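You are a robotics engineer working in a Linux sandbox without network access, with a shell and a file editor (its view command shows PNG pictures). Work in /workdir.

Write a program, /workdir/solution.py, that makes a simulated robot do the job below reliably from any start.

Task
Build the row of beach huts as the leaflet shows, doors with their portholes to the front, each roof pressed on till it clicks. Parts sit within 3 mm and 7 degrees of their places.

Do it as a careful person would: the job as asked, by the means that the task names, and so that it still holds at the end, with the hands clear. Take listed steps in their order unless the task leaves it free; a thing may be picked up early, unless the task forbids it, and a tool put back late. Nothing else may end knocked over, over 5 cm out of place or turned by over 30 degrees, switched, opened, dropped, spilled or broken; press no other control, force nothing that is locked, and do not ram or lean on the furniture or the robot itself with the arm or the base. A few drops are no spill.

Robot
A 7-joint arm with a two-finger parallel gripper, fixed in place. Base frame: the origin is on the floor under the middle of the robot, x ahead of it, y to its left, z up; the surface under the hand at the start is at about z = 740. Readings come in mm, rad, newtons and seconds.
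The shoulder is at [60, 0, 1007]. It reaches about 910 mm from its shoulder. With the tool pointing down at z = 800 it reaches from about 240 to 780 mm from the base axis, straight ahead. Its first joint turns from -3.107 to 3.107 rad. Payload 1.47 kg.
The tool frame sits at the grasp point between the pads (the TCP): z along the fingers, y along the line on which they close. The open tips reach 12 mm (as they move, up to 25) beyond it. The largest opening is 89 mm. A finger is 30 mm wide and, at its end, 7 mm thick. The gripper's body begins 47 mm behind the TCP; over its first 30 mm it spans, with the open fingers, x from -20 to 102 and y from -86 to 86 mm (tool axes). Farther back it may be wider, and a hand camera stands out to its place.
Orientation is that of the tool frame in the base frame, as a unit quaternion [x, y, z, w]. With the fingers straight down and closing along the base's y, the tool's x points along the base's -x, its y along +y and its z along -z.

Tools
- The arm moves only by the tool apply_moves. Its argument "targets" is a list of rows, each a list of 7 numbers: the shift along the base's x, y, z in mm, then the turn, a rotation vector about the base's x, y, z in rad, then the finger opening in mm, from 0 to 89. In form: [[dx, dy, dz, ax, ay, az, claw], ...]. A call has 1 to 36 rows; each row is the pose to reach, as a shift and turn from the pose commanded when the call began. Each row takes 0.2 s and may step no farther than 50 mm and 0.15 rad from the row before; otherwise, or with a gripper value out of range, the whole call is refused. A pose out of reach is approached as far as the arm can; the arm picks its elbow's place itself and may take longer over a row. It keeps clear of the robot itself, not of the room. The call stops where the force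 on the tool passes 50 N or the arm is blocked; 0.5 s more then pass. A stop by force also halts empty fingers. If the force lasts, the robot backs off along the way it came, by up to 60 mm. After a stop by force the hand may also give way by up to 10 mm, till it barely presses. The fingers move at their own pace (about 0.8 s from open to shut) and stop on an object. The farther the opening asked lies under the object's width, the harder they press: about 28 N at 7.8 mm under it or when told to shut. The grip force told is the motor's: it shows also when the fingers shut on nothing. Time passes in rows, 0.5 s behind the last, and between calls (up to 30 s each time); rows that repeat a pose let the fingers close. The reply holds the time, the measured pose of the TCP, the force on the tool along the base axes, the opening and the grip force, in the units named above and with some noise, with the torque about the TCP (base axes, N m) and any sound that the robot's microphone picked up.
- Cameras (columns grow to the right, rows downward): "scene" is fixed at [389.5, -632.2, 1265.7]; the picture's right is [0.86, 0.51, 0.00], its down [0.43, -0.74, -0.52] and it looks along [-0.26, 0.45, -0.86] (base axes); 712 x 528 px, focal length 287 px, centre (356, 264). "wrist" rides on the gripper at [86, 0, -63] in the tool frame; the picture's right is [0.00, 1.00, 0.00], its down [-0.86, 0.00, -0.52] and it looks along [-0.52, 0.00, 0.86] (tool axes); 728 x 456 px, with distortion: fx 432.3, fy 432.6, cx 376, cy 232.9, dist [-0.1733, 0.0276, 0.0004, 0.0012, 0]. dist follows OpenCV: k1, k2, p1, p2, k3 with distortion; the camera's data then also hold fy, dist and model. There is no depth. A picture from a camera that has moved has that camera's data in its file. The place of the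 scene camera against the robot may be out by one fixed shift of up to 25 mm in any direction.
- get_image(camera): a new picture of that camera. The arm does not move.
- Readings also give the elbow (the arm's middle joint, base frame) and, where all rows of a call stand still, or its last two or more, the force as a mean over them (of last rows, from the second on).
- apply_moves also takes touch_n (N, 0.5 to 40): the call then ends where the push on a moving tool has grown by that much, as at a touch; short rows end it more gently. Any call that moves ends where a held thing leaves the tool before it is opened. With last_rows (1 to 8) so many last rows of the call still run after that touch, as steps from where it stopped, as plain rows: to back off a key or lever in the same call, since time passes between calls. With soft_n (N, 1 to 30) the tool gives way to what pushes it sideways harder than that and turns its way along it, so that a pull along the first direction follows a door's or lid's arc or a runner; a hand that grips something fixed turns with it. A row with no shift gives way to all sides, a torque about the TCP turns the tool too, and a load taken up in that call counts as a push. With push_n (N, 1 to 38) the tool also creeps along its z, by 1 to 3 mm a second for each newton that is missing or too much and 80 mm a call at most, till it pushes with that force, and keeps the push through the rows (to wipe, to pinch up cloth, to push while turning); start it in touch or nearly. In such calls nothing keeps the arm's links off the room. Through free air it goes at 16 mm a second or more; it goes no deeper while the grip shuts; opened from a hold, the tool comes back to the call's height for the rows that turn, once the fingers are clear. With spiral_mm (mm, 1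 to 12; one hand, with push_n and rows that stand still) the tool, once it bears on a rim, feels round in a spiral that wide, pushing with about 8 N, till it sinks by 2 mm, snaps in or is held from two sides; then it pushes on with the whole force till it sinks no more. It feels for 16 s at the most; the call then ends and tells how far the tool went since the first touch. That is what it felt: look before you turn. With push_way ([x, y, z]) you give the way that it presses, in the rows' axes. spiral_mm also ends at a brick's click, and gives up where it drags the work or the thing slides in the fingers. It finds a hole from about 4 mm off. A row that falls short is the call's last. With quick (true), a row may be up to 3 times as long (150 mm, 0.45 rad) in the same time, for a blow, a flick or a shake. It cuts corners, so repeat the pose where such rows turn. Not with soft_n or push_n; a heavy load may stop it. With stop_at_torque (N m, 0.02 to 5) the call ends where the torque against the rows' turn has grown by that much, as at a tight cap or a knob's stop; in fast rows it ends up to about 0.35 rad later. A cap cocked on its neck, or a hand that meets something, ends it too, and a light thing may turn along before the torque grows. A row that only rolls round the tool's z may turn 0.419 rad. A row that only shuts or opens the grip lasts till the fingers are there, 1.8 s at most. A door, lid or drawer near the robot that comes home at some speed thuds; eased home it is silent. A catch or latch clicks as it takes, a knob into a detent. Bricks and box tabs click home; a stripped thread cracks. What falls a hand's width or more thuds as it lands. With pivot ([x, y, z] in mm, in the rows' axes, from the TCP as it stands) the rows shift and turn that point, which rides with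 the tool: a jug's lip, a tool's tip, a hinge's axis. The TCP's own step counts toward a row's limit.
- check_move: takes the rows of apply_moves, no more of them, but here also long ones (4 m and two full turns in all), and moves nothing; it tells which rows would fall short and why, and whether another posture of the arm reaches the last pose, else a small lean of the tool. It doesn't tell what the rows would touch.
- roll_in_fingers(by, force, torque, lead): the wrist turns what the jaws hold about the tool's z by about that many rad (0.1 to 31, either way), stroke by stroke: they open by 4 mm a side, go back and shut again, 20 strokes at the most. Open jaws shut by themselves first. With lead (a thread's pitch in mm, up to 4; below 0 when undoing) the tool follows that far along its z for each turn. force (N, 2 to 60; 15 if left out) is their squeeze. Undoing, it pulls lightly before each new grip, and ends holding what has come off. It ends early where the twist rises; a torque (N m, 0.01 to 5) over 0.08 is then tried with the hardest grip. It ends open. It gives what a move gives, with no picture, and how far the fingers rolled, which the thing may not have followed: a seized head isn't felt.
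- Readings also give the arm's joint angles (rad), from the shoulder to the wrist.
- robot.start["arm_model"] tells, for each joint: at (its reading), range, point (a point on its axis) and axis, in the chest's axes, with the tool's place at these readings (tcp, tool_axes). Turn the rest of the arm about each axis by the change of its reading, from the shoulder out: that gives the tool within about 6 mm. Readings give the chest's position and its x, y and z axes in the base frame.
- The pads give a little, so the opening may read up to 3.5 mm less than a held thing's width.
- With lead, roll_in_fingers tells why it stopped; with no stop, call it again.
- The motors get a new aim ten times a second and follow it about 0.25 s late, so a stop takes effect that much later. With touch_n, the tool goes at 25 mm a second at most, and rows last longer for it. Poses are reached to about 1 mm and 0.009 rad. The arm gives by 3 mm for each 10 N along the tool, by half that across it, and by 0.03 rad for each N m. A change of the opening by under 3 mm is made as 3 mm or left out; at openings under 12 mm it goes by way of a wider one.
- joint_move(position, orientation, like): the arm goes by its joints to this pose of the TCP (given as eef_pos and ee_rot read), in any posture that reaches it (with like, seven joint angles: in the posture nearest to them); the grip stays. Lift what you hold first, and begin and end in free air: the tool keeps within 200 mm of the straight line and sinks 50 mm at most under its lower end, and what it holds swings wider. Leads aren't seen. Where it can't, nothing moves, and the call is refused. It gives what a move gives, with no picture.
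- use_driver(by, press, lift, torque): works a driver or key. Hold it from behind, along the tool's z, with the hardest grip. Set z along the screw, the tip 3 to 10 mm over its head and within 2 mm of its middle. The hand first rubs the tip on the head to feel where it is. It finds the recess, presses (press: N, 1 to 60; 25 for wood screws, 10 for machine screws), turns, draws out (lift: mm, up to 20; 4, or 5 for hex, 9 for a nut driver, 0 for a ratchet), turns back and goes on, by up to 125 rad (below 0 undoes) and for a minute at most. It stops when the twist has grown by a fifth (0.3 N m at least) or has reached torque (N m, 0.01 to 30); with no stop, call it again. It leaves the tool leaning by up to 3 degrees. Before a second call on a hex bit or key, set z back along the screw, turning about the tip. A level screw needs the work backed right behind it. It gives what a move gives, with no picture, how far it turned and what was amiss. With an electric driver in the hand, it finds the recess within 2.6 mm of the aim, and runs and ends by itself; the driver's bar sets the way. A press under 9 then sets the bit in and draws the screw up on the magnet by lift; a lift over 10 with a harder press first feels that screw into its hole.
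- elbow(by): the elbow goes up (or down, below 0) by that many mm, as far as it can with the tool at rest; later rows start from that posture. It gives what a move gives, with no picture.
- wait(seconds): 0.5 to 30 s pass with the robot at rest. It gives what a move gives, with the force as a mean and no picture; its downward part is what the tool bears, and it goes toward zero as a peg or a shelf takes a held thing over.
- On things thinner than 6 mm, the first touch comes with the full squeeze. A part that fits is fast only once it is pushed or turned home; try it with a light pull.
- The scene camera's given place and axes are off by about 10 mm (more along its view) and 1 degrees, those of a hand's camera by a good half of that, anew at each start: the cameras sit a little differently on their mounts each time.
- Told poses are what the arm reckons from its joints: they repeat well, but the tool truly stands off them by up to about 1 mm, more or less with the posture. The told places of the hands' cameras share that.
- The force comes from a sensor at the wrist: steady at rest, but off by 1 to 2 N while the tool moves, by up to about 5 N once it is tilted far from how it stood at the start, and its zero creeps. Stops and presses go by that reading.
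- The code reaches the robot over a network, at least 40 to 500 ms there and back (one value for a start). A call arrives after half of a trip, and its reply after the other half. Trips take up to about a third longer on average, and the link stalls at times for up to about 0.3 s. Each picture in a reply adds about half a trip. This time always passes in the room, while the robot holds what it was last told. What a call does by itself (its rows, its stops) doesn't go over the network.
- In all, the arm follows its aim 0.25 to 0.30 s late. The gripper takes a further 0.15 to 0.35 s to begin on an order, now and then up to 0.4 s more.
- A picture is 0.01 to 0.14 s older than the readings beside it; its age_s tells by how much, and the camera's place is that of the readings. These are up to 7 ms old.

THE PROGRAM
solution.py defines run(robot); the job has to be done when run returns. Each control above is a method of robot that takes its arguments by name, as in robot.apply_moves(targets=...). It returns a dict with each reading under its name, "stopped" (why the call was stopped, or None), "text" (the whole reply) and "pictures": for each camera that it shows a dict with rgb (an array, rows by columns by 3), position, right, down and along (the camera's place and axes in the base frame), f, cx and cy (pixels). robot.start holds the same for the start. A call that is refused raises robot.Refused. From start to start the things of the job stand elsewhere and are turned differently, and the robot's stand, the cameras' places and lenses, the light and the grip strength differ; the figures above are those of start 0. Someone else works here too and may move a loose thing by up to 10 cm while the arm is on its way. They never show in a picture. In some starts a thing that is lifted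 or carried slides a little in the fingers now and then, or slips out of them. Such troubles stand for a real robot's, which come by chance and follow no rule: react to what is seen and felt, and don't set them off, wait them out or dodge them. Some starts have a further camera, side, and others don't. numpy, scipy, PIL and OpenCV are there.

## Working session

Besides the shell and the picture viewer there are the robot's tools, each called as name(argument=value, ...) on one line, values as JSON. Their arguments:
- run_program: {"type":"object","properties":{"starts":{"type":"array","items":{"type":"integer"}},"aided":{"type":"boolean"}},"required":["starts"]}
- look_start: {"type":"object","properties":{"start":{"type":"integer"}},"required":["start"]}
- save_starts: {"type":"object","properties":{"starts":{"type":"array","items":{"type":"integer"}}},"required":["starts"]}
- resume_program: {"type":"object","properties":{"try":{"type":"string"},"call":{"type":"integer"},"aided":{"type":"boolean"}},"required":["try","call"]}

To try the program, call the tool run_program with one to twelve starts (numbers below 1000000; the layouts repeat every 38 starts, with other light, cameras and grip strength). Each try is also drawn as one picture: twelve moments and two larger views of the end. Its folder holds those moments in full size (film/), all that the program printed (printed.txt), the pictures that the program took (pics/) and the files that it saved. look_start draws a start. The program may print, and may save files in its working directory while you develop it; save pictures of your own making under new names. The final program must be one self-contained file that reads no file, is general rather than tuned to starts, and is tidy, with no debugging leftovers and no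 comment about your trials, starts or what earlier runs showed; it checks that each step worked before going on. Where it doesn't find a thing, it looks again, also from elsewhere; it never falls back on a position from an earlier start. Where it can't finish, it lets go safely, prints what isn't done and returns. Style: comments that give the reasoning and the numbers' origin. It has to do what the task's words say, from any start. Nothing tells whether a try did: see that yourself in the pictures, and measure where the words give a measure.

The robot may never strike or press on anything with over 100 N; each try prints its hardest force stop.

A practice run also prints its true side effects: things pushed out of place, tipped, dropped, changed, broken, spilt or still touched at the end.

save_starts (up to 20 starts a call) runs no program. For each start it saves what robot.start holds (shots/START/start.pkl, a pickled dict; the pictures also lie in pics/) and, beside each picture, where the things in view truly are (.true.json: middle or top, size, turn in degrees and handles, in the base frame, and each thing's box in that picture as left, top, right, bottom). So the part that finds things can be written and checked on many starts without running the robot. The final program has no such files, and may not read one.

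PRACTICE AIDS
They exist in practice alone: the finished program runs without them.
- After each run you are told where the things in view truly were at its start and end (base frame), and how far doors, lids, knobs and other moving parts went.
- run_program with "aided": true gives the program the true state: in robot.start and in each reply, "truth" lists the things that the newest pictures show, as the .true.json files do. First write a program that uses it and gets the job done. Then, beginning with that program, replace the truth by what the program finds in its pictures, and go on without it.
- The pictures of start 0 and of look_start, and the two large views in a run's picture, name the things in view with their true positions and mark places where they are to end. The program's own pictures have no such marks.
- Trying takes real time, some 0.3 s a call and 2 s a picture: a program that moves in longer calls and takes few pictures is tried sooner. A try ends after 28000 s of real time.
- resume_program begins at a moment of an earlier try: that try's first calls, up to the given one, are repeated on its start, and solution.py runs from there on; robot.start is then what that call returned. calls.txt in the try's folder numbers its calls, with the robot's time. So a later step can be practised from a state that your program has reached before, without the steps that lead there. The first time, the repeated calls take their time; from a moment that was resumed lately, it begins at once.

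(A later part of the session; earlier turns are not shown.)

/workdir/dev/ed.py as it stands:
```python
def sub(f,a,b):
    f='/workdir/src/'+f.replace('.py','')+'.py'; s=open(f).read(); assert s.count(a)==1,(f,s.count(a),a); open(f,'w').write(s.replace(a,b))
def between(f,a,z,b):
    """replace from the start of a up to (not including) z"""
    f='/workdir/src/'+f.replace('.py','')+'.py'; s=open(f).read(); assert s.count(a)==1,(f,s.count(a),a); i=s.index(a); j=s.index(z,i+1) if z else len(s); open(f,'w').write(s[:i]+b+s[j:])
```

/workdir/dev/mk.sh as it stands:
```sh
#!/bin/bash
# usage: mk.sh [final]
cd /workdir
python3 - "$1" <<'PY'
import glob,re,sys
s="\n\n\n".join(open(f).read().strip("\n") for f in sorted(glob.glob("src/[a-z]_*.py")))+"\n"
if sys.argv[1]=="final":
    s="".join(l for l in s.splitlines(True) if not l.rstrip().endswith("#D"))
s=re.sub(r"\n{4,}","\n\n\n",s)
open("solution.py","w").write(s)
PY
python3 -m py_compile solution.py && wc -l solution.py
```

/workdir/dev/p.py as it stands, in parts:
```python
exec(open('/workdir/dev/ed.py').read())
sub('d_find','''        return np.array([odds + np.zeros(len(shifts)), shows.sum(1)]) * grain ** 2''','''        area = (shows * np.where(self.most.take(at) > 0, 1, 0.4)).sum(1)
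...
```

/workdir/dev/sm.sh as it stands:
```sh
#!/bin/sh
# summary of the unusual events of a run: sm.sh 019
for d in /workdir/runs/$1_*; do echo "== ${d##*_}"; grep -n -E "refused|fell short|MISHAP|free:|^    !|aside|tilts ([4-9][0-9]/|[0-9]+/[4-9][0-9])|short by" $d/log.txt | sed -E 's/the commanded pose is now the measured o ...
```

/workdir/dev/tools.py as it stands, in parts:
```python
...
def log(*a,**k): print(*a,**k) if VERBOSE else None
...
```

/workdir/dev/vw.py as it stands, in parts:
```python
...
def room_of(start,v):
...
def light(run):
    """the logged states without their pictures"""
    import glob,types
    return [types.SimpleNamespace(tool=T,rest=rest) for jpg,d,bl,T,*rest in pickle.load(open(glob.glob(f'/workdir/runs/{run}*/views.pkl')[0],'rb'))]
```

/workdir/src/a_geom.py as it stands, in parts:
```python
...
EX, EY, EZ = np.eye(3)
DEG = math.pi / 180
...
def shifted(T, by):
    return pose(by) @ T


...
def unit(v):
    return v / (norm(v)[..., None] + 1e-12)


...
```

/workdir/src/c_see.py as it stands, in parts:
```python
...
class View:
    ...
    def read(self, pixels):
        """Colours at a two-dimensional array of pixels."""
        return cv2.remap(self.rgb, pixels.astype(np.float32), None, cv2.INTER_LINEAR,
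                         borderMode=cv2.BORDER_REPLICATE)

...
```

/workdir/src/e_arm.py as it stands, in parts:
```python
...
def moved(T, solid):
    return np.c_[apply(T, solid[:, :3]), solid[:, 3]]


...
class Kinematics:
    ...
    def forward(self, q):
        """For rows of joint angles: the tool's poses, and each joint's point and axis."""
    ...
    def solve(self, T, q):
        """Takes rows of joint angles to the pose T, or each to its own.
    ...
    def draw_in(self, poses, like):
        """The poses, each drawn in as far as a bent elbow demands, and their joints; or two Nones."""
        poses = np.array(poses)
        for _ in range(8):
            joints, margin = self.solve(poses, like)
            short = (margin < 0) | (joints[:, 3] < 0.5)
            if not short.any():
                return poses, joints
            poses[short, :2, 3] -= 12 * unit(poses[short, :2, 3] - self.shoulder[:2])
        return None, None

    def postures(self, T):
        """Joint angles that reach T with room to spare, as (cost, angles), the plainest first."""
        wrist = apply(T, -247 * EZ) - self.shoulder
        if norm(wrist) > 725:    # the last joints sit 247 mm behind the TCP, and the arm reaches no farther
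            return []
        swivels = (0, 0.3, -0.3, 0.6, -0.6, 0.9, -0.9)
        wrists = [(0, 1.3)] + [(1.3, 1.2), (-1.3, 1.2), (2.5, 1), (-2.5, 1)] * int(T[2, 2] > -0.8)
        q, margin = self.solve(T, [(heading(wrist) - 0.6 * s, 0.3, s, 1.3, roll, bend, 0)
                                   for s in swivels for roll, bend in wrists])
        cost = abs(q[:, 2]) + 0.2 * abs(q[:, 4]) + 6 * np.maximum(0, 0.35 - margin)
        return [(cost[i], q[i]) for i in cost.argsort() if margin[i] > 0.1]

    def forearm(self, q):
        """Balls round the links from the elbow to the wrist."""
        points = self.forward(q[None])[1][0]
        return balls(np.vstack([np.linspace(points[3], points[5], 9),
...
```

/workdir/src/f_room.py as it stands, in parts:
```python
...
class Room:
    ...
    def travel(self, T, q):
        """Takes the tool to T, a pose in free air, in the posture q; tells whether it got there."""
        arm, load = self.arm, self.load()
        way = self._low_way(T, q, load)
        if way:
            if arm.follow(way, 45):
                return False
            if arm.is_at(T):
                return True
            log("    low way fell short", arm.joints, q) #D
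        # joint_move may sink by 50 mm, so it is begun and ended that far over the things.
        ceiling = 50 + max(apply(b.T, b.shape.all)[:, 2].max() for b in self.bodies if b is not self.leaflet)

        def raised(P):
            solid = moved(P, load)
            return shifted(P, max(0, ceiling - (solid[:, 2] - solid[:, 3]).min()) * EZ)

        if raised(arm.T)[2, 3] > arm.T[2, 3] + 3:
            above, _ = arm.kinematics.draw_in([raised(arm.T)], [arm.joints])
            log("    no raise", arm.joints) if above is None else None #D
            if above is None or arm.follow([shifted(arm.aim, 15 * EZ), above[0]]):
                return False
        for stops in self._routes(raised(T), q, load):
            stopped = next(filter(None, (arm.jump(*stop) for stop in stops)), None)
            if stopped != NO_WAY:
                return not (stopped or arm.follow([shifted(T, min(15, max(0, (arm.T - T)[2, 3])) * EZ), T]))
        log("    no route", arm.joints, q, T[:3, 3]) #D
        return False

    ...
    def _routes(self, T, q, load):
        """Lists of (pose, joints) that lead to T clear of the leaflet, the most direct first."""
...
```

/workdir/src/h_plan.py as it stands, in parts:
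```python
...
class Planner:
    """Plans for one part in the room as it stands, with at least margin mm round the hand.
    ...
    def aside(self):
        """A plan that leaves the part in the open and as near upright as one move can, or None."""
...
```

```bash
cd /workdir && sh dev/sm.sh 027 150; grep -n -A40 "^boat" runs/027_start150/log.txt | cut -c1-220 | head -70
```

```text
== start147
== start148
250: refused 1 [-2.27 0.79 1.76 2. -0.55 1.66 0.74] [-0.53 -0.33 -0.02 2.39 0.33 1.24 1.04]
== start149
== start150
216: ! stopped in row 24: the held thing left the tool; ['heard: thud'] [-0.3 0.2 0.2] 21.6 491
217: MISHAP buoy: it slipped out of the fingers call 491
254:boat aside boat: cost 6.6 tilts 50/40 w26.6 rise 0 call 573
259:boat aside boat: cost 7.4 tilts 50/40 w26.6 rise 0 call 597
261: MISHAP boat: the hand didn't get there call 600
263:boat aside boat: cost 7.3 tilts 50/40 w26.6 rise 0 call 607
265: MISHAP boat: the hand didn't get there call 611
267:boat aside boat: cost 7.4 tilts 70/20 w26.6 rise 0 call 619
271: MISHAP boat: the hand was stopped on its way call 631
== start151
254:boat aside boat: cost 6.6 tilts 50/40 w26.6 rise 0 call 573 view 129
255-    seen boat [ 0.6 -0.1 -0.8] [ 0.1 -0.1  0.4] 2.8 0.46
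256-    grip 26.7 26.6 [-0.1  0.1  0.9] [ 0.2 -0.1  0.1]
257-    held [ 0.2  0.1 -0. ] 0.1 2.5 0.67* | [ 0.1  0.  -0. ] 0.0 2.5 0.59 | [ 1.2  0.1 -0. ] 0.0 2.5 0.56 | 
258-    seen boat [0.5 0.2 0.4] [ 0.  -0.   0.2] 2.6 0.34
259:boat aside boat: cost 7.4 tilts 50/40 w26.6 rise 0 call 597 view 133
260-    no route [ 0.03  0.09 -0.25  2.05  0.03  1.    1.34] [-0.23  0.2  -0.    2.51  2.73  0.46 -2.92] [516.65 -90.01 833.41]
261-  MISHAP boat: the hand didn't get there call 600 view 134
262-    seen boat [-1.  -0.1 -1.2] [ 0.   0.1 -0.7] 2.4 0.37
263:boat aside boat: cost 7.3 tilts 50/40 w26.6 rise 0 call 607 view 137
264-    no route [-0.03  0.09 -0.18  2.05  0.01  1.    1.35] [-0.22  0.21 -0.    2.51  2.75  0.46  0.21] [514.15 -89.87 833.46]
265-  MISHAP boat: the hand didn't get there call 611 view 138
266-    seen boat [-0.3  0.   0.3] [0.  0.  0.6] 2.3 0.39
267:boat aside boat: cost 7.4 tilts 70/20 w26.6 rise 0 call 619 view 141
268-    seen boat [ 0.2  0.3 -0.1] [0.  0.1 0.2] 2.5 0.41
269-    grip 26.7 26.6 [-0.1  0.4  1. ] [-0.  -0.1 -0.1]
270-    no raise [-2.13 -0.41  1.93  2.76  2.81  1.09 -2.67]
271-  MISHAP boat: the hand was stopped on its way call 631 view 143
272-    held [-0.  -0.1 -0.1] -0.4 1.6 0.50* | [-0.1 -0.  -0.5] -0.2 1.7 0.43 | [-0.2 -0.  -0.6] -0.4 1.6 0.33 | 
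273-    held [ 0.1  0.  -0. ] -0.0 2.1 0.56* | [ 0.1  0.  -0. ] -0.0 2.1 0.49 | [ 0.5  0.  -0.2] 0.2 2.2 0.40 | 
274-    seen boat [ 0.8 -0.4 -0.1] [ 0.   0.  -0.2] 2.5 0.39
275-    seen boat [-0.8  0.1 -0.5] [0.  0.  0.4] 2.5 0.53
276:boat: cost 2.0 tilts 0/0 w58.7 rise 0 call 653 view 149
277-    seen boat [-0.  -0.  -0.1] [-0.1 -0.1 -0.3] 2.7 0.56
278-    grip 59.1 58.7 [-0.7  0.3  3.5] [ 0.1 -0.4  0.5]
279-    held [-0.2  0.  -0. ] 0.2 2.4 0.72* | [-0.1  0.  -0.1] 0.1 2.4 0.65 | [-0.3  0.   0. ] 0.3 2.4 0.56 | 
280-    beach [-0.9  1.2 -0.2] 0.39
281-    held [0.1 0.  0. ] 0.1 2.2 0.71* | [0. 0. 0.] 0.0 2.2 0.64 | [ 0.1  0.  -0. ] 0.2 2.2 0.54 | 
282-    beach [-0.1  0.4  0.1] 0.44
283-    tap [0. 0.] left 2.3 of 8.0 [-0.7  0.3  1. ] [-0.2 -0. ]
284-    in: left -0.4 [-1.   1.   3.8]
285-    seen boat [ 0.1 -0.3 -0.3] [ 0.   0.  -0.5] 2.5 0.61
286-    sits [ 0.1  0.3 -0.3] [ 0.   0.  -0.5]
287-    beach [ 0.3 -1.3 -0.7] 0.46
288-    shows gull 4 [-0.2  0.2 -0.7] 1.4 0.34
289-    shows parasol 4 [ 0.1 -0.3  0.1] 2.3 0.62
290-    shows buoy 4 [ 0.4  0.3 -0.7] 2.4 0.66
291-    shows boat 4 [ 0.7  0.4 -0.4] 2.3 0.55
292-    shows finial 4 [ 0.4 -0.2  0.4] 0.6 0.50
293-    shows finial 4 [ 0.3 -0.3  0.4] 0.7 0.49
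294-    shows finial 4 [0.  0.1 0.4] 0.9 0.55
295-    shows finial 4 [ 0.2 -0.1  0.5] 0.9 0.47
296-peak MB 508 cpu 216
```

View /workdir/runs/027_start150/film.png

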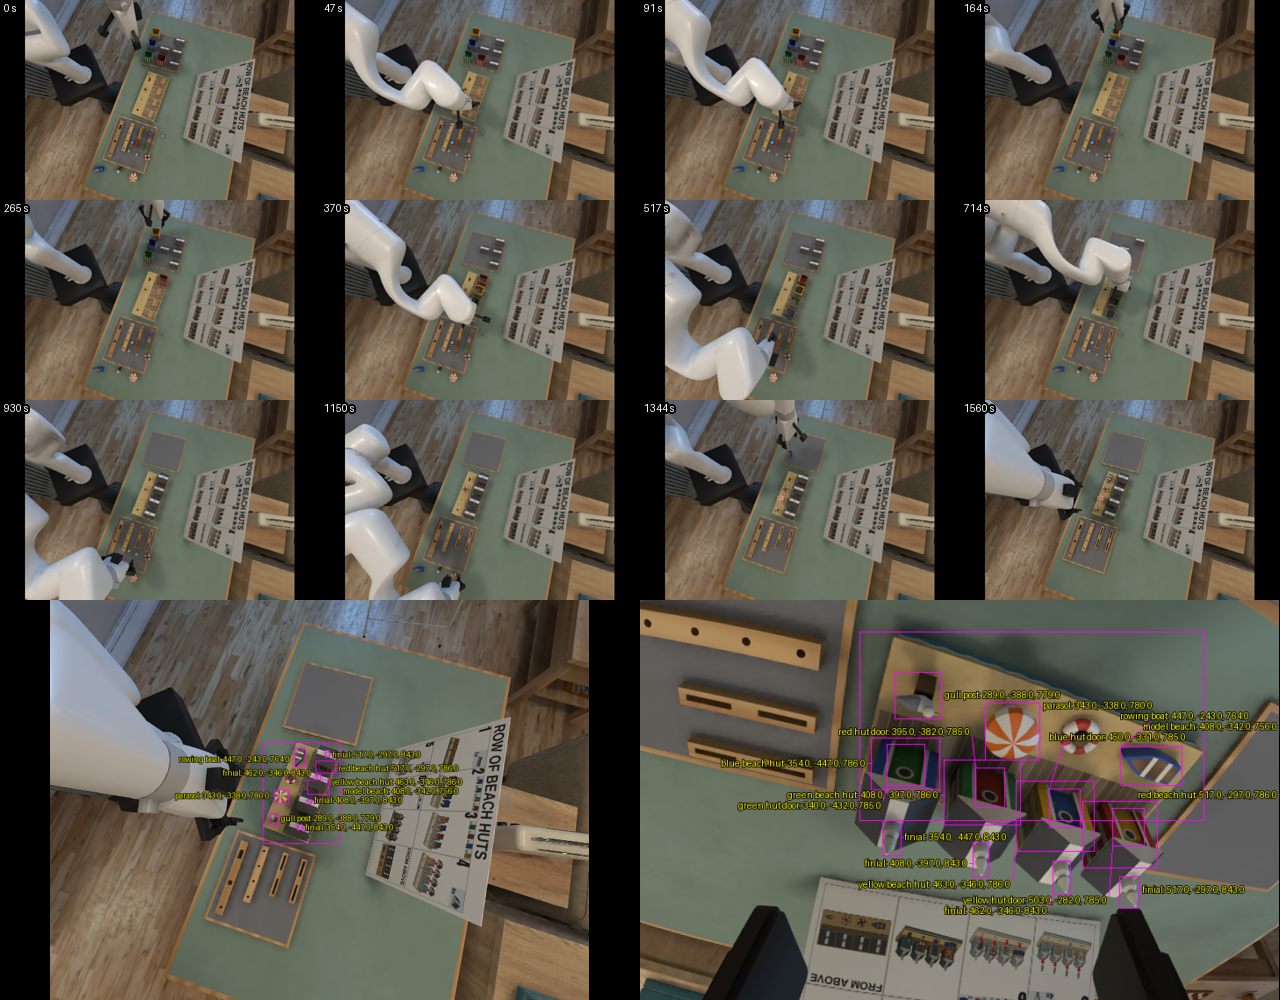

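```bash
cd /workdir && cat dev/vw.py | head -70; cat dev/ed.py; cat runs/*/log.txt | grep -c "no route\|no raise"; grep -l "no route\|no raise" runs/02[2-7]*/log.txt
```

```text
exec(open('/workdir/dev/tools.py').read())
BEACH=Body('beach',Shape(beach_solids(),4)); KIT=kit()
def model(k,c=''): return [m for m in KIT if m.kind==k and m.colour==c][0]
def views(run,only=None):
    import glob
    out=[]
    for i,(jpg,d,bl,T,*rest) in enumerate(pickle.load(open(glob.glob(f'/workdir/runs/{run}*/views.pkl')[0],'rb'))):
        if only is not None and i not in only: out.append(None); continue
        v=View.__new__(View); v.__dict__.update(d); v.rgb=cv2.imdecode(jpg,1).astype(np.float32); v.blinds=[Body('finger',FINGER,t) for t in bl]; v.tool=T; v.rest=rest; out.append(v)
    return out
def bodies(v):
    return [(model(k,c) if k!='beach' else BEACH).at(T) for k,c,T in v.rest[1] if k not in('tray','leaflet')]
def held(v): return [model(*v.rest[2][:2]).at(v.tool@v.rest[2][2])] if v.rest[2] else []
def show(V,idx,cols=2,sc=0.95,box_=(0,0,728,456)):
    sheet([draw(V[i],[b for b in bodies(V[i]) if V[i].within(V[i].project(b.middle),-200)]+held(V[i]),box_=box_,sc=sc) for i in idx],cols)
def room_of(start,v):
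    class R: pass
    r=R(); r.start=pickle.load(open(f'/workdir/shots/{start%38}/start.pkl','rb')); room=Room(r)
    room.arm.T=room.arm.aim=v.tool; n=0
    for k,c,T in v.rest[1]:
        if k=='beach': room.beach=BEACH.at(T); room.table=T[2,3]-20
        elif k=='leaflet': room.leaflet=Body(k,Shape(easel_solids(),20),T)
        elif k=='tray': room.trays.append(Body(k,Shape(tray_solids()+(rack_solids() if n==0 else []),5),T)); n+=1
        else:
            b=model(k,c).at(T); p=apply(inverse(room.beach.T),b.middle)
            (room.built if abs(p[0])<148 and abs(p[1])<75 else room.loose).append(b)
    if v.rest[2]: room.held=model(*v.rest[2][:2]).at(v.rest[2][2])
    return room

def light(run):
    """the logged states without their pictures"""
    import glob,types
    return [types.SimpleNamespace(tool=T,rest=rest) for jpg,d,bl,T,*rest in pickle.load(open(glob.glob(f'/workdir/runs/{run}*/views.pkl')[0],'rb'))]
def sub(f,a,b):
    f='/workdir/src/'+f.replace('.py','')+'.py'; s=open(f).read(); assert s.count(a)==1,(f,s.count(a),a); open(f,'w').write(s.replace(a,b))
def between(f,a,z,b):
    """replace from the start of a up to (not including) z"""
    f='/workdir/src/'+f.replace('.py','')+'.py'; s=open(f).read(); assert s.count(a)==1,(f,s.count(a),a); i=s.index(a); j=s.index(z,i+1) if z else len(s); open(f,'w').write(s[:i]+b+s[j:])
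3
runs/027_start150/log.txt
```

```bash
cd /workdir && export OMP_NUM_THREADS=1 OPENBLAS_NUM_THREADS=1 && cp -r src src_bak27 && python3 - <<'PY'
exec(open('/workdir/dev/ed.py').read())
sub('e_arm','''        """The poses, each drawn in as far as a bent elbow demands, and their joints; or two Nones."""''',
'''        """The poses, drawn in for a stretched elbow or out for a folded one, and their joints; or two Nones."""''')
sub('e_arm','''            poses[short, :2, 3] -= 12 * unit(poses[short, :2, 3] - self.shoulder[:2])''',
'''            poses[short, :2, 3] += 12 * np.sign(joints[short, 3:4] - 2.6) * unit(poses[short, :2, 3] - self.shoulder[:2])''')
between('f_room','''        def raised(P):''','''            stopped = next(filter''','''        def raised(P, like):
            """P lifted to that height, or as far towards it as the arm gets in its posture."""
            solid = moved(P, load)
            for lift in max(0, ceiling - (solid[:, 2] - solid[:, 3]).min()) * np.array((1, 0.7, 0.4)):
                above, _ = arm.kinematics.draw_in([shifted(P, lift * EZ)], [like])
                if above is not None:
                    return above[0]
            log("    no raise", like) #D
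            return P

        above = raised(arm.T, arm.joints)
        if (above - arm.T)[2, 3] > 3 and arm.follow([shifted(arm.aim, 15 * EZ), above]):
            return False
        for stops in self._routes(raised(T, q), q, load):
''')
PY
sh dev/mk.sh; cat dev/tools.py | head -20
cat > /tmp/t.py <<'PY'
exec(open('/workdir/dev/vw.py').read())
L=light('027_start150')
room=room_of(150,L[133]); K=room.arm.kinematics
def test(j0,q,v):
    room=room_of(150,v); arm=room.arm
    arm.joints=np.array(j0); arm.T=arm.aim=K.forward(np.array([j0]))[0][0]
    T=K.forward(np.array([q]))[0][0]
    def follow(poses,*a,**k):
        print('  follow',[p[:3,3].round() for p in poses]); 
        for p in poses:
            j,m=K.solve(p,[arm.joints]); arm.joints=j[0]
        arm.T=arm.aim=poses[-1]; print('    ->',arm.joints.round(2),m)
    def jump(T,q,*a):
        print('  jump',T[:3,3].round(),q.round(2)); arm.T=arm.aim=T; arm.joints=q
    arm.follow=follow; arm.jump=jump
    print(arm.T[:3,3].round(),T[:3,3].round(),room.travel(T,np.array(q)))
test([0.03,0.09,-0.25,2.05,0.03,1.,1.34],[-0.23,0.2,-0.,2.51,2.73,0.46,-2.92],L[133])
test([-2.13,-0.41,1.93,2.76,2.81,1.09,-2.67],[-0.23,0.2,-0.,2.0,0,1.0,0],L[143])
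PY
python3 /tmp/t.py
```

```text
2397 solution.py
import pickle,sys,os
exec(''.join(open(f'/workdir/src/{f}').read() for f in sorted(os.listdir('/workdir/src')) if f.endswith('.py') and f[0] in 'abcdefghij'))
np.set_printoptions(precision=2,suppress=True,linewidth=200)
def draw(view,bodies,others=(),box_=None,sc=3,gain=200.,dots=True):
    if box_ is None:
        px=np.vstack([view.project(apply(b.T,b.shape.all)) for b in bodies]); lo=np.maximum(px.min(0)-10,0).astype(int); hi=np.minimum(px.max(0)+10,view.size).astype(int)
    else: lo,hi=np.array(box_[:2]),np.array(box_[2:])
    if (hi-lo).min()<5: return np.zeros((10,10,3),np.uint8)
    if sc>20: sc=sc/(hi-lo).max()
    im=view.rgb[lo[1]:hi[1],lo[0]:hi[0],::-1]; im=cv2.resize(im,None,fx=sc,fy=sc,interpolation=cv2.INTER_CUBIC); im=np.ascontiguousarray((255*np.clip(im/gain,0,1)**0.7).astype(np.uint8))
    for b in bodies:
        o=Outline(view,b,[x for x in list(others)+list(bodies) if x is not b],3)
        if not o.count: continue
        ok=(o.strength*np.exp(-.5*(o.offset/.7)**2)).max(1)
        for p,k in zip((o.pixel-lo+.5)*sc-.5,ok):
            cv2.circle(im,tuple(np.round(p*8).astype(int).tolist()),8 if sc>1.6 else 4,(255,255,0) if k>.15 else (255,0,255),-1,cv2.LINE_AA,3)
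    return im
def sheet(ims,cols,out='v/a.png'):
    h=max(i.shape[0] for i in ims); w=max(i.shape[1] for i in ims)
    ims=[cv2.copyMakeBorder(i,0,h-i.shape[0],0,w-i.shape[1],0) for i in ims]
    no raise [-0.23  0.2  -0.    2.51  2.73  0.46 -2.92]
    no route [ 0.03  0.09 -0.25  2.05  0.03  1.    1.34] [-0.23  0.2  -0.    2.51  2.73  0.46 -2.92] [516.15 -90.06 789.47]
[ 535. -103.  929.] [516. -90. 789.] False
  follow [array([512., -87., 841.]), array([512., -87., 913.])]
    -> [-2.22  0.52  1.85  2.67  2.9   0.48  2.78] [0.13]
  jump [ 541. -113.  950.] [-0.23  0.14  0.    1.91 -0.    1.15  0.  ]
  follow [array([ 541., -113.,  909.]), array([ 541., -113.,  894.])]
    -> [-0.23  0.2   0.    2.   -0.    1.    0.  ] [0.65]
[512. -87. 826.] [ 541. -113.  894.] True
```

```bash
cd /workdir && export OMP_NUM_THREADS=1 OPENBLAS_NUM_THREADS=1 && python3 - <<'PY'
exec(open('/workdir/dev/ed.py').read())
sub('e_arm','''        cost = abs(q[:, 2]) + 0.2 * abs(q[:, 4]) + 6 * np.maximum(0, 0.35 - margin)
''','''        cost = abs(q[:, 2]) + 0.2 * abs(q[:, 4]) + 6 * np.maximum(0, 0.35 - margin)
        # A wrist that is bent upwards comes straight as the tool rises, which bars the way over the things.
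        bent = (abs(q[:, 4]) > 1.6) & (margin > 0.1)
        if bent.any():
            cost[bent] += 3 * (self.solve(shifted(T, 110 * EZ), q[bent])[1] < 0)
''')
sub('e_arm','''            poses[short, :2, 3] += 12 * np.sign(joints[short, 3:4] - 2.6) * unit(poses[short, :2, 3] - self.shoulder[:2])''',
'''            out = unit(poses[short, :2, 3] - self.shoulder[:2])
            poses[short, :2, 3] += 12 * np.sign(joints[short, 3:4] - 2.6) * out''')
PY
sh dev/mk.sh
cat > /tmp/t.py <<'PY'
exec(open('/workdir/dev/vw.py').read())
import time
L=light('027_start150')
for i in (129,133):
    room=room_of(150,L[i]); K=room.arm.kinematics
    boat=[b for b in room.loose if b.kind=='boat'][0]
    print(boat.middle, boat.T[:3,2])
    t=time.time(); p=Planner(room,boat).aside(); print(time.time()-t)
    print(p.cost, [math.acos(-x.T[2,2])/DEG for x in (p.pick,p.place)], p.postures, p.goal[:3,3],p.goal[:3,2])
PY
python3 /tmp/t.py
```

```text
2402 solution.py
[ -54.75 -587.6   751.26] [-0. -0. -1.]
4.505669355392456
7.584623308010006 [29.97454677949285, 60.00000000000001] (array([-1.91,  0.65,  0.01,  1.79,  0.8 ,  0.73,  1.2 ]), array([ 0.08,  1.23, -0.04,  0.83, -0.41,  2.03,  2.67])) [537.7  -87.87 777.22] [-0.87 -0.5   0.  ]
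[535.12 -89.85 778.63] [-1.   -0.01  0.  ]
13.867853879928589
7.427662433697586 [59.985607746728036, 30.00000000000003] (array([ 0.6 ,  0.34, -0.82,  2.64,  2.76,  0.87, -2.76]), array([-0.15,  0.72, -0.  ,  1.55, -0.08,  1.39, -0.12])) [534.58 -89.67 755.87] [0. 0. 1.]
```

run_program(starts=[118,131,133,152,153])

```text
start 118: the program ran to its end; ended at 1360 s after 579 calls; force stops 0; side effects: none; picture: runs/028_start118/film.png
truly, at the start (base frame, mm): model beach middle [368.0, -374.0, 756.0], turned -135.0 degrees; red beach hut middle [513.0, -195.0, 774.0], turned 160.0 degrees; yellow hut door middle [223.0, -548.0, 775.0], turned -135.0 degrees; finial middle [15.0, -530.0, 768.0], turned -166.0 degrees; yellow beach hut middle [583.0, -14.0, 774.0], turned 89.0 degrees; blue hut door middle [265.0, -590.0, 775.0], turned -135.0 degrees; finial middle [134.0, -515.0, 768.0], turned 170.0 degrees; green beach hut middle [458.0, -133.0, 774.0], turned -130.0 degrees; red hut door middle [173.0, -598.0, 775.0], turned -135.0 degrees; finial middle [104.0, -614.0, 768.0], turned 144.0 degrees; blue beach hut middle [513.0, -65.0, 774.0], turned -130.0 degrees; green hut door middle [216.0, -640.0, 775.0], turned -135.0 degrees; finial middle [73.0, -573.0, 768.0], turned 127.0 degrees; rowing boat middle [-5.0, -657.0, 751.0], turned 5.0 degrees; gull post middle [13.0, -719.0, 768.0], turned -174.0 degrees; parasol middle [258.0, -665.0, 770.0], turned 121.0 degrees
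truly, at the end (base frame, mm): model beach middle [368.0, -374.0, 756.0], turned -135.0 degrees; red beach hut middle [475.0, -324.0, 786.0], turned -135.0 degrees; yellow hut door middle [461.0, -310.0, 785.0], turned -135.0 degrees; finial middle [475.0, -324.0, 843.0], turned -127.0 degrees; yellow beach hut middle [422.0, -376.0, 786.0], turned -135.0 degrees; blue hut door middle [409.0, -362.0, 785.0], turned -135.0 degrees; finial middle [422.0, -376.0, 843.0], turned -152.0 degrees; green beach hut middle [370.0, -428.0, 786.0], turned -135.0 degrees; red hut door middle [355.0, -414.0, 785.0], turned -136.0 degrees; finial middle [318.0, -480.0, 843.0], turned -169.0 degrees; blue beach hut middle [318.0, -480.0, 786.0], turned -135.0 degrees; green hut door middle [304.0, -466.0, 785.0], turned -136.0 degrees; finial middle [370.0, -429.0, 843.0], turned 158.0 degrees; rowing boat middle [402.0, -273.0, 764.0], turned -135.0 degrees; gull post middle [251.0, -424.0, 779.0], turned -135.0 degrees; parasol middle [303.0, -372.0, 780.0], turned 45.0 degrees
The row of beach huts is built.

start 131: the program ran to its end; ended at 2060 s after 817 calls; force stops 0; side effects: none; picture: runs/028_start131/film.png
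truly, at the start (base frame, mm): model beach middle [473.0, -476.0, 756.0], turned -137.0 degrees; red beach hut middle [600.0, -241.0, 774.0], turned 110.0 degrees; yellow hut door middle [293.0, -619.0, 775.0], turned -135.0 degrees; finial middle [170.0, -802.0, 768.0], turned 113.0 degrees; yellow beach hut middle [665.0, -74.0, 774.0], turned -66.0 degrees; blue hut door middle [336.0, -661.0, 775.0], turned -135.0 degrees; finial middle [172.0, -604.0, 754.0], turned 40.0 degrees; green beach hut middle [549.0, -188.0, 774.0], turned -139.0 degrees; red hut door middle [244.0, -668.0, 775.0], turned -135.0 degrees; finial middle [228.0, -640.0, 768.0], turned 22.0 degrees; blue beach hut middle [615.0, -131.0, 774.0], turned -139.0 degrees; green hut door middle [286.0, -711.0, 775.0], turned -135.0 degrees; finial middle [208.0, -706.0, 768.0], turned -147.0 degrees; rowing boat middle [-13.0, -648.0, 753.0], turned 24.0 degrees; gull post middle [36.0, -587.0, 768.0], turned -18.0 degrees; parasol middle [380.0, -690.0, 771.0], turned 38.0 degrees
truly, at the end (base frame, mm): model beach middle [473.0, -476.0, 756.0], turned -137.0 degrees; red beach hut middle [581.0, -430.0, 786.0], turned -137.0 degrees; yellow hut door middle [567.0, -415.0, 785.0], turned -137.0 degrees; finial middle [474.0, -530.0, 843.0], turned -137.0 degrees; yellow beach hut middle [528.0, -480.0, 786.0], turned -137.0 degrees; blue hut door middle [514.0, -465.0, 785.0], turned -137.0 degrees; finial middle [420.0, -581.0, 843.0], turned -94.0 degrees; green beach hut middle [474.0, -530.0, 786.0], turned -137.0 degrees; red hut door middle [460.0, -516.0, 785.0], turned -137.0 degrees; finial middle [582.0, -429.0, 843.0], turned 66.0 degrees; blue beach hut middle [420.0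, -581.0, 786.0], turned -137.0 degrees; green hut door middle [407.0, -566.0, 785.0], turned -137.0 degrees; finial middle [527.0, -480.0, 843.0], turned -110.0 degrees; rowing boat middle [510.0, -377.0, 764.0], turned -136.0 degrees; gull post middle [354.0, -522.0, 779.0], turned -137.0 degrees; parasol middle [408.0, -472.0, 780.0], turned -77.0 degrees
finial: it slipped out of the fingers.
Not done: finial on the roof on the blue hut.

start 133: the program ran to its end; ended at 1403 s after 648 calls; force stops 0; side effects: none; picture: runs/028_start133/film.png
truly, at the start (base frame, mm): model beach middle [484.0, -350.0, 756.0], turned -142.0 degrees; red beach hut middle [576.0, -110.0, 774.0], turned -134.0 degrees; yellow hut door middle [293.0, -477.0, 775.0], turned -135.0 degrees; finial middle [226.0, -273.0, 760.0], turned 71.0 degrees; yellow beach hut middle [635.0, 78.0, 774.0], turned -134.0 degrees; blue hut door middle [336.0, -520.0, 775.0], turned -135.0 degrees; finial middle [226.0, -453.0, 770.0], turned -135.0 degrees; green beach hut middle [522.0, -54.0, 774.0], turned -119.0 degrees; red hut door middle [244.0, -527.0, 775.0], turned -135.0 degrees; finial middle [249.0, -477.0, 768.0], turned -157.0 degrees; blue beach hut middle [574.0, 14.0, 774.0], turned -134.0 degrees; green hut door middle [286.0, -569.0, 775.0], turned -135.0 degrees; finial middle [172.0, -527.0, 770.0], turned 114.0 degrees; rowing boat middle [103.0, -403.0, 751.0], turned -133.0 degrees; gull post middle [77.0, -634.0, 752.0], turned 66.0 degrees; parasol middle [16.0, -467.0, 770.0], turned 13.0 degrees
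truly, at the end (base frame, mm): model beach middle [484.0, -350.0, 756.0], turned -142.0 degrees; red beach hut middle [596.0, -314.0, 786.0], turned -142.0 degrees; yellow hut door middle [583.0, -298.0, 785.0], turned -142.0 degrees; finial middle [595.0, -314.0, 843.0], turned 54.0 degrees; yellow beach hut middle [537.0, -359.0, 786.0], turned -142.0 degrees; blue hut door middle [526.0, -343.0, 785.0], turned -142.0 degrees; finial middle [537.0, -359.0, 843.0], turned -93.0 degrees; green beach hut middle [479.0, -405.0, 786.0], turned -143.0 degrees; red hut door middle [467.0, -388.0, 785.0], turned -143.0 degrees; finial middle [479.0, -404.0, 843.0], turned -124.0 degrees; blue beach hut middle [420.0, -449.0, 786.0], turned -142.0 degrees; green hut door middle [408.0, -434.0, 785.0], turned -142.0 degrees; finial middle [420.0, -450.0, 843.0], turned 154.0 degrees; rowing boat middle [530.0, -255.0, 764.0], turned -142.0 degrees; gull post middle [361.0, -385.0, 779.0], turned -142.0 degrees; parasol middle [419.0, -341.0, 780.0], turned -22.0 degrees
The row of beach huts is built.

start 152: the program ran to its end; ended at 1392 s after 638 calls; force stops 0; side effects: none; picture: runs/028_start152/film.png
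truly, at the start (base frame, mm): model beach middle [435.0, -499.0, 756.0], turned -126.0 degrees; red beach hut middle [544.0, -259.0, 774.0], turned -176.0 degrees; yellow hut door middle [228.0, -624.0, 775.0], turned -135.0 degrees; finial middle [40.0, -742.0, 768.0], turned 86.0 degrees; yellow beach hut middle [605.0, -61.0, 774.0], turned -132.0 degrees; blue hut door middle [271.0, -666.0, 775.0], turned -135.0 degrees; finial middle [179.0, -636.0, 768.0], turned 55.0 degrees; green beach hut middle [487.0, -192.0, 774.0], turned -132.0 degrees; red hut door middle [179.0, -673.0, 775.0], turned -135.0 degrees; finial middle [85.0, -633.0, 768.0], turned -26.0 degrees; blue beach hut middle [546.0, -127.0, 774.0], turned -132.0 degrees; green hut door middle [222.0, -716.0, 775.0], turned -135.0 degrees; finial middle [98.0, -663.0, 770.0], turned -135.0 degrees; rowing boat middle [-62.0, -676.0, 753.0], turned 43.0 degrees; gull post middle [161.0, -544.0, 766.0], turned 2.0 degrees; parasol middle [37.0, -559.0, 770.0], turned 136.0 degrees
truly, at the end (base frame, mm): model beach middle [435.0, -499.0, 756.0], turned -126.0 degrees; red beach hut middle [533.0, -433.0, 786.0], turned -126.0 degrees; yellow hut door middle [517.0, -422.0, 785.0], turned -126.0 degrees; finial middle [533.0, -433.0, 843.0], turned 120.0 degrees; yellow beach hut middle [489.0, -493.0, 786.0], turned -126.0 degrees; blue hut door middle [472.0, -481.0, 785.0], turned -126.0 degrees; finial middle [402.0, -612.0, 843.0], turned 57.0 degrees; green beach hut middle [445.0, -552.0, 786.0], turned -126.0 degrees; red hut door middle [429.0, -541.0, 785.0], turned -126.0 degrees; finial middle [445.0, -552.0, 843.0], turned 33.0 degrees; blue beach hut middle [401.0, -612.0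, 786.0], turned -126.0 degrees; green hut door middle [385.0, -601.0, 785.0], turned -126.0 degrees; finial middle [489.0, -492.0, 843.0], turned -93.0 degrees; rowing boat middle [453.0, -394.0, 764.0], turned -126.0 degrees; gull post middle [327.0, -567.0, 779.0], turned -126.0 degrees; parasol middle [371.0, -508.0, 780.0], turned 114.0 degrees
gull: it didn't stay as it was set down.
The row of beach huts is built.

start 153: the program ran to its end; ended at 1581 s after 691 calls; force stops 0; side effects: none; picture: runs/028_start153/film.png
truly, at the start (base frame, mm): model beach middle [520.0, -429.0, 756.0], turned -135.0 degrees; red beach hut middle [646.0, -225.0, 774.0], turned -140.0 degrees; yellow hut door middle [329.0, -583.0, 775.0], turned -135.0 degrees; finial middle [92.0, -685.0, 760.0], turned 128.0 degrees; yellow beach hut middle [726.0, -46.0, 774.0], turned -140.0 degrees; blue hut door middle [371.0, -626.0, 775.0], turned -135.0 degrees; green beach hut middle [591.0, -158.0, 774.0], turned -140.0 degrees; red hut door middle [279.0, -633.0, 775.0], turned -135.0 degrees; blue beach hut middle [658.0, -102.0, 774.0], turned -140.0 degrees; green hut door middle [322.0, -675.0, 775.0], turned -135.0 degrees; finial middle [247.0, -677.0, 768.0], turned 156.0 degrees; rowing boat middle [229.0, -456.0, 759.0], turned -178.0 degrees; gull post middle [145.0, -503.0, 768.0], turned 58.0 degrees; parasol middle [42.0, -652.0, 771.0], turned 51.0 degrees; lifebuoy middle [374.0, -780.0, 745.0], turned -61.0 degrees; hut roof middle [714.0, -169.0, 762.0], turned -140.0 degrees
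truly, at the end (base frame, mm): model beach middle [520.0, -429.0, 756.0], turned -135.0 degrees; red beach hut middle [627.0, -380.0, 786.0], turned -136.0 degrees; yellow hut door middle [613.0, -365.0, 785.0], turned -136.0 degrees; finial middle [627.0, -380.0, 843.0], turned -179.0 degrees; yellow beach hut middle [574.0, -431.0, 786.0], turned -135.0 degrees; blue hut door middle [560.0, -417.0, 785.0], turned -135.0 degrees; finial middle [522.0, -484.0, 843.0], turned -14.0 degrees; green beach hut middle [522.0, -484.0, 786.0], turned -135.0 degrees; red hut door middle [508.0, -470.0, 785.0], turned -135.0 degrees; finial middle [574.0, -431.0, 843.0], turned 124.0 degrees; blue beach hut middle [469.0, -535.0, 786.0], turned -135.0 degrees; green hut door middle [455.0, -521.0, 785.0], turned -135.0 degrees; finial middle [469.0, -536.0, 843.0], turned -172.0 degrees; rowing boat middle [554.0, -329.0, 764.0], turned -135.0 degrees; gull post middle [402.0, -478.0, 779.0], turned -136.0 degrees; parasol middle [455.0, -427.0, 780.0], turned 105.0 degrees
roof: it isn't where it was.
boat: it slipped out of the fingers.
boat: it isn't where it was.
The row of beach huts is built.
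```

```bash
cd /workdir && sh dev/sm.sh 028 150; n=$(grep -n "MISHAP finial" runs/028_start131/log.txt | cut -d: -f1); sed -n "$((n-14)),$((n+40))p" runs/028_start131/log.txt | cut -c1-200
```

```text
== start118
236:buoy: cost 4.5 tilts 11/40 w32.4 rise 2 call 516
== start131
206:finial blue hut aside finial: cost 0.9 tilts 0/0 w13.0 rise 0 call 448
211:finial blue hut: cost 7.6 tilts 0/90 w13.0 rise 3 call 469
221: ! stopped in row 4: the held thing left the tool; [] [-1.8 -0.6 2.2] 0.0 491
223: MISHAP finial: it slipped out of the fingers call 491
289:boat aside boat: cost 5.8 tilts 69/20 w58.7 rise 0 call 751
== start133
256:gull: cost 4.9 tilts 16/70 w14.0 rise 0 call 551
== start152
237:boat aside boat: cost 5.0 tilts 29/60 w58.7 rise 0 call 515
255:gull aside gull: cost 7.1 tilts 24/60 w14.0 rise 0 call 567
260: MISHAP gull: it didn't stay as it was set down call 589
== start153
122: MISHAP roof: it isn't where it was call 290
156:roof blue hut: cost 3.9 tilts 40/40 w57.0 rise 0 call 352
256:buoy: cost 6.6 tilts 40/40 w32.4 rise 0 call 549
267:boat aside boat: cost 2.4 tilts 2/40 w58.7 rise 0 call 574
270: ! stopped in row 1: the held thing left the tool; [] [-0.4 -0.6 1.5] 48.3 586
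271: MISHAP boat: it slipped out of the fingers call 586
275:boat aside boat: cost 4.1 tilts 53/20 w58.7 rise 0 call 594
277: MISHAP boat: it isn't where it was call 598
280:boat aside boat: cost 4.6 tilts 53/20 w58.7 rise 0 call 607
285:boat aside boat: cost 6.6 tilts 60/30 w58.7 rise 0 call 627
288: refused 1 [-0.85 0.11 0.59 2.33 -2.5 0.39 2.66] [-0.07 0.52 -0. 1.44 -0.47 1.44 -1. ]
    held [-0.4  0.  -0.3] 0.1 2.1 0.66* | [-0.   0.  -0.8] 0.0 2.0 0.59 | [-0.2  0.  -0.6] 0.3 2.0 0.52 | 
    seen finial [ 0.6 -0.2  0. ] [0.  0.  0.2] 2.5 0.46
finial on the roof on the blue hut: cost 7.6 tilts 0/90 w13.0 rise 3 call 469 view 102
    seen finial [-0.3  0.2  0. ] [0.  0.  0.1] 2.2 0.53
    grip 12.5 13.0 [-0.6 -0.5 -0.4] [-0.8 -0.3  0.3]
    held [ 0.  0. -0.] -0.0 -1.3 0.17* | [ 0.   0.  -0.1] -0.0 -1.3 0.10 | [ 0.1  0.  -0. ] -0.3 -1.3 -0.00 | 
    beach [ 0.1  0.3 -0.3] 0.39
    host [-0.2  0.2  0. ] 0.59 89
    held [ 0.  0. -0.] -0.0 -1.7 0.11* | [ 0.  0. -0.] -0.0 -1.7 0.04 | [-0.   0.  -0.2] -0.4 -1.8 -0.08 | 
    beach [ 0.1  0.  -0. ] 0.36
    host [ 0.1 -0.2  0. ] 0.40 107
    tap [0. 0.] left 5.5 of 12.0 [-0.2  0.1  0. ] [0.  0.2]
    ! stopped in row 4: the held thing left the tool; the commanded pose is now the measured one [] [-1.8 -0.6  2.2] 0.0 491
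    in: left 0.9 [-1.8 -0.6  2.2]
  MISHAP finial: it slipped out of the fingers call 491 view 106
    beach [ 0.2 -0.1  0.7] 0.45
    seen parasol [-0.4 -0.6 -0.2] [ 0.1 -0.   0. ] 2.5 0.62
missing finial
missing finial
found finial [137.  47.   5.] 90 0.6 0.34
missing
missing finial
missing finial
missing finial
missing finial
missing finial
missing finial
missing finial
missing finial
missing finial
missing finial
missing finial
missing finial
missing finial
missing finial
missing finial
missing finial
missing finial
missing finial
missing finial
missing finial
missing finial
missing finial
missing finial
missing finial
parasol: cost 0.7 tilts 10/10 w40.0 rise 0 call 673 view 187
    seen parasol [-0.1  0.5  0.1] [ 0.1 -0.  -0.2] 2.4 0.64
    grip 39.9 40.0 [-1.4 -0.5  1.9] [ 0.1 -0.3  0.6]
    held [-0.2  0.  -0.3] -0.4 1.9 0.66* | [ 0.   0.  -0.5] -0.2 1.9 0.59 | [-0.1  0.  -0.7] -1.0 1.9 0.51 | 
    beach [ 0.4 -0.5 -0.4] 0.35
    held [-0.  -0.1 -0.1] -0.3 1.9 0.70* | [ 0.  -0.1 -0.2] -0.1 1.9 0.63 | [-0.  -0.1 -0.3] -0.5 1.9 0.53 | 
    beach [-0.2  0.6  1. ] 0.37
    tap [0. 0.] left 4.5 of 10.0 [-0.7 -0.3 -0.4] [-0.4 -0.2]
    in: left -0.0 [-0.8  0.4  2.1]
    seen parasol [-0.9 -0.   0.1] [-0.  -0.1 -0.3] 2.6 0.69
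```

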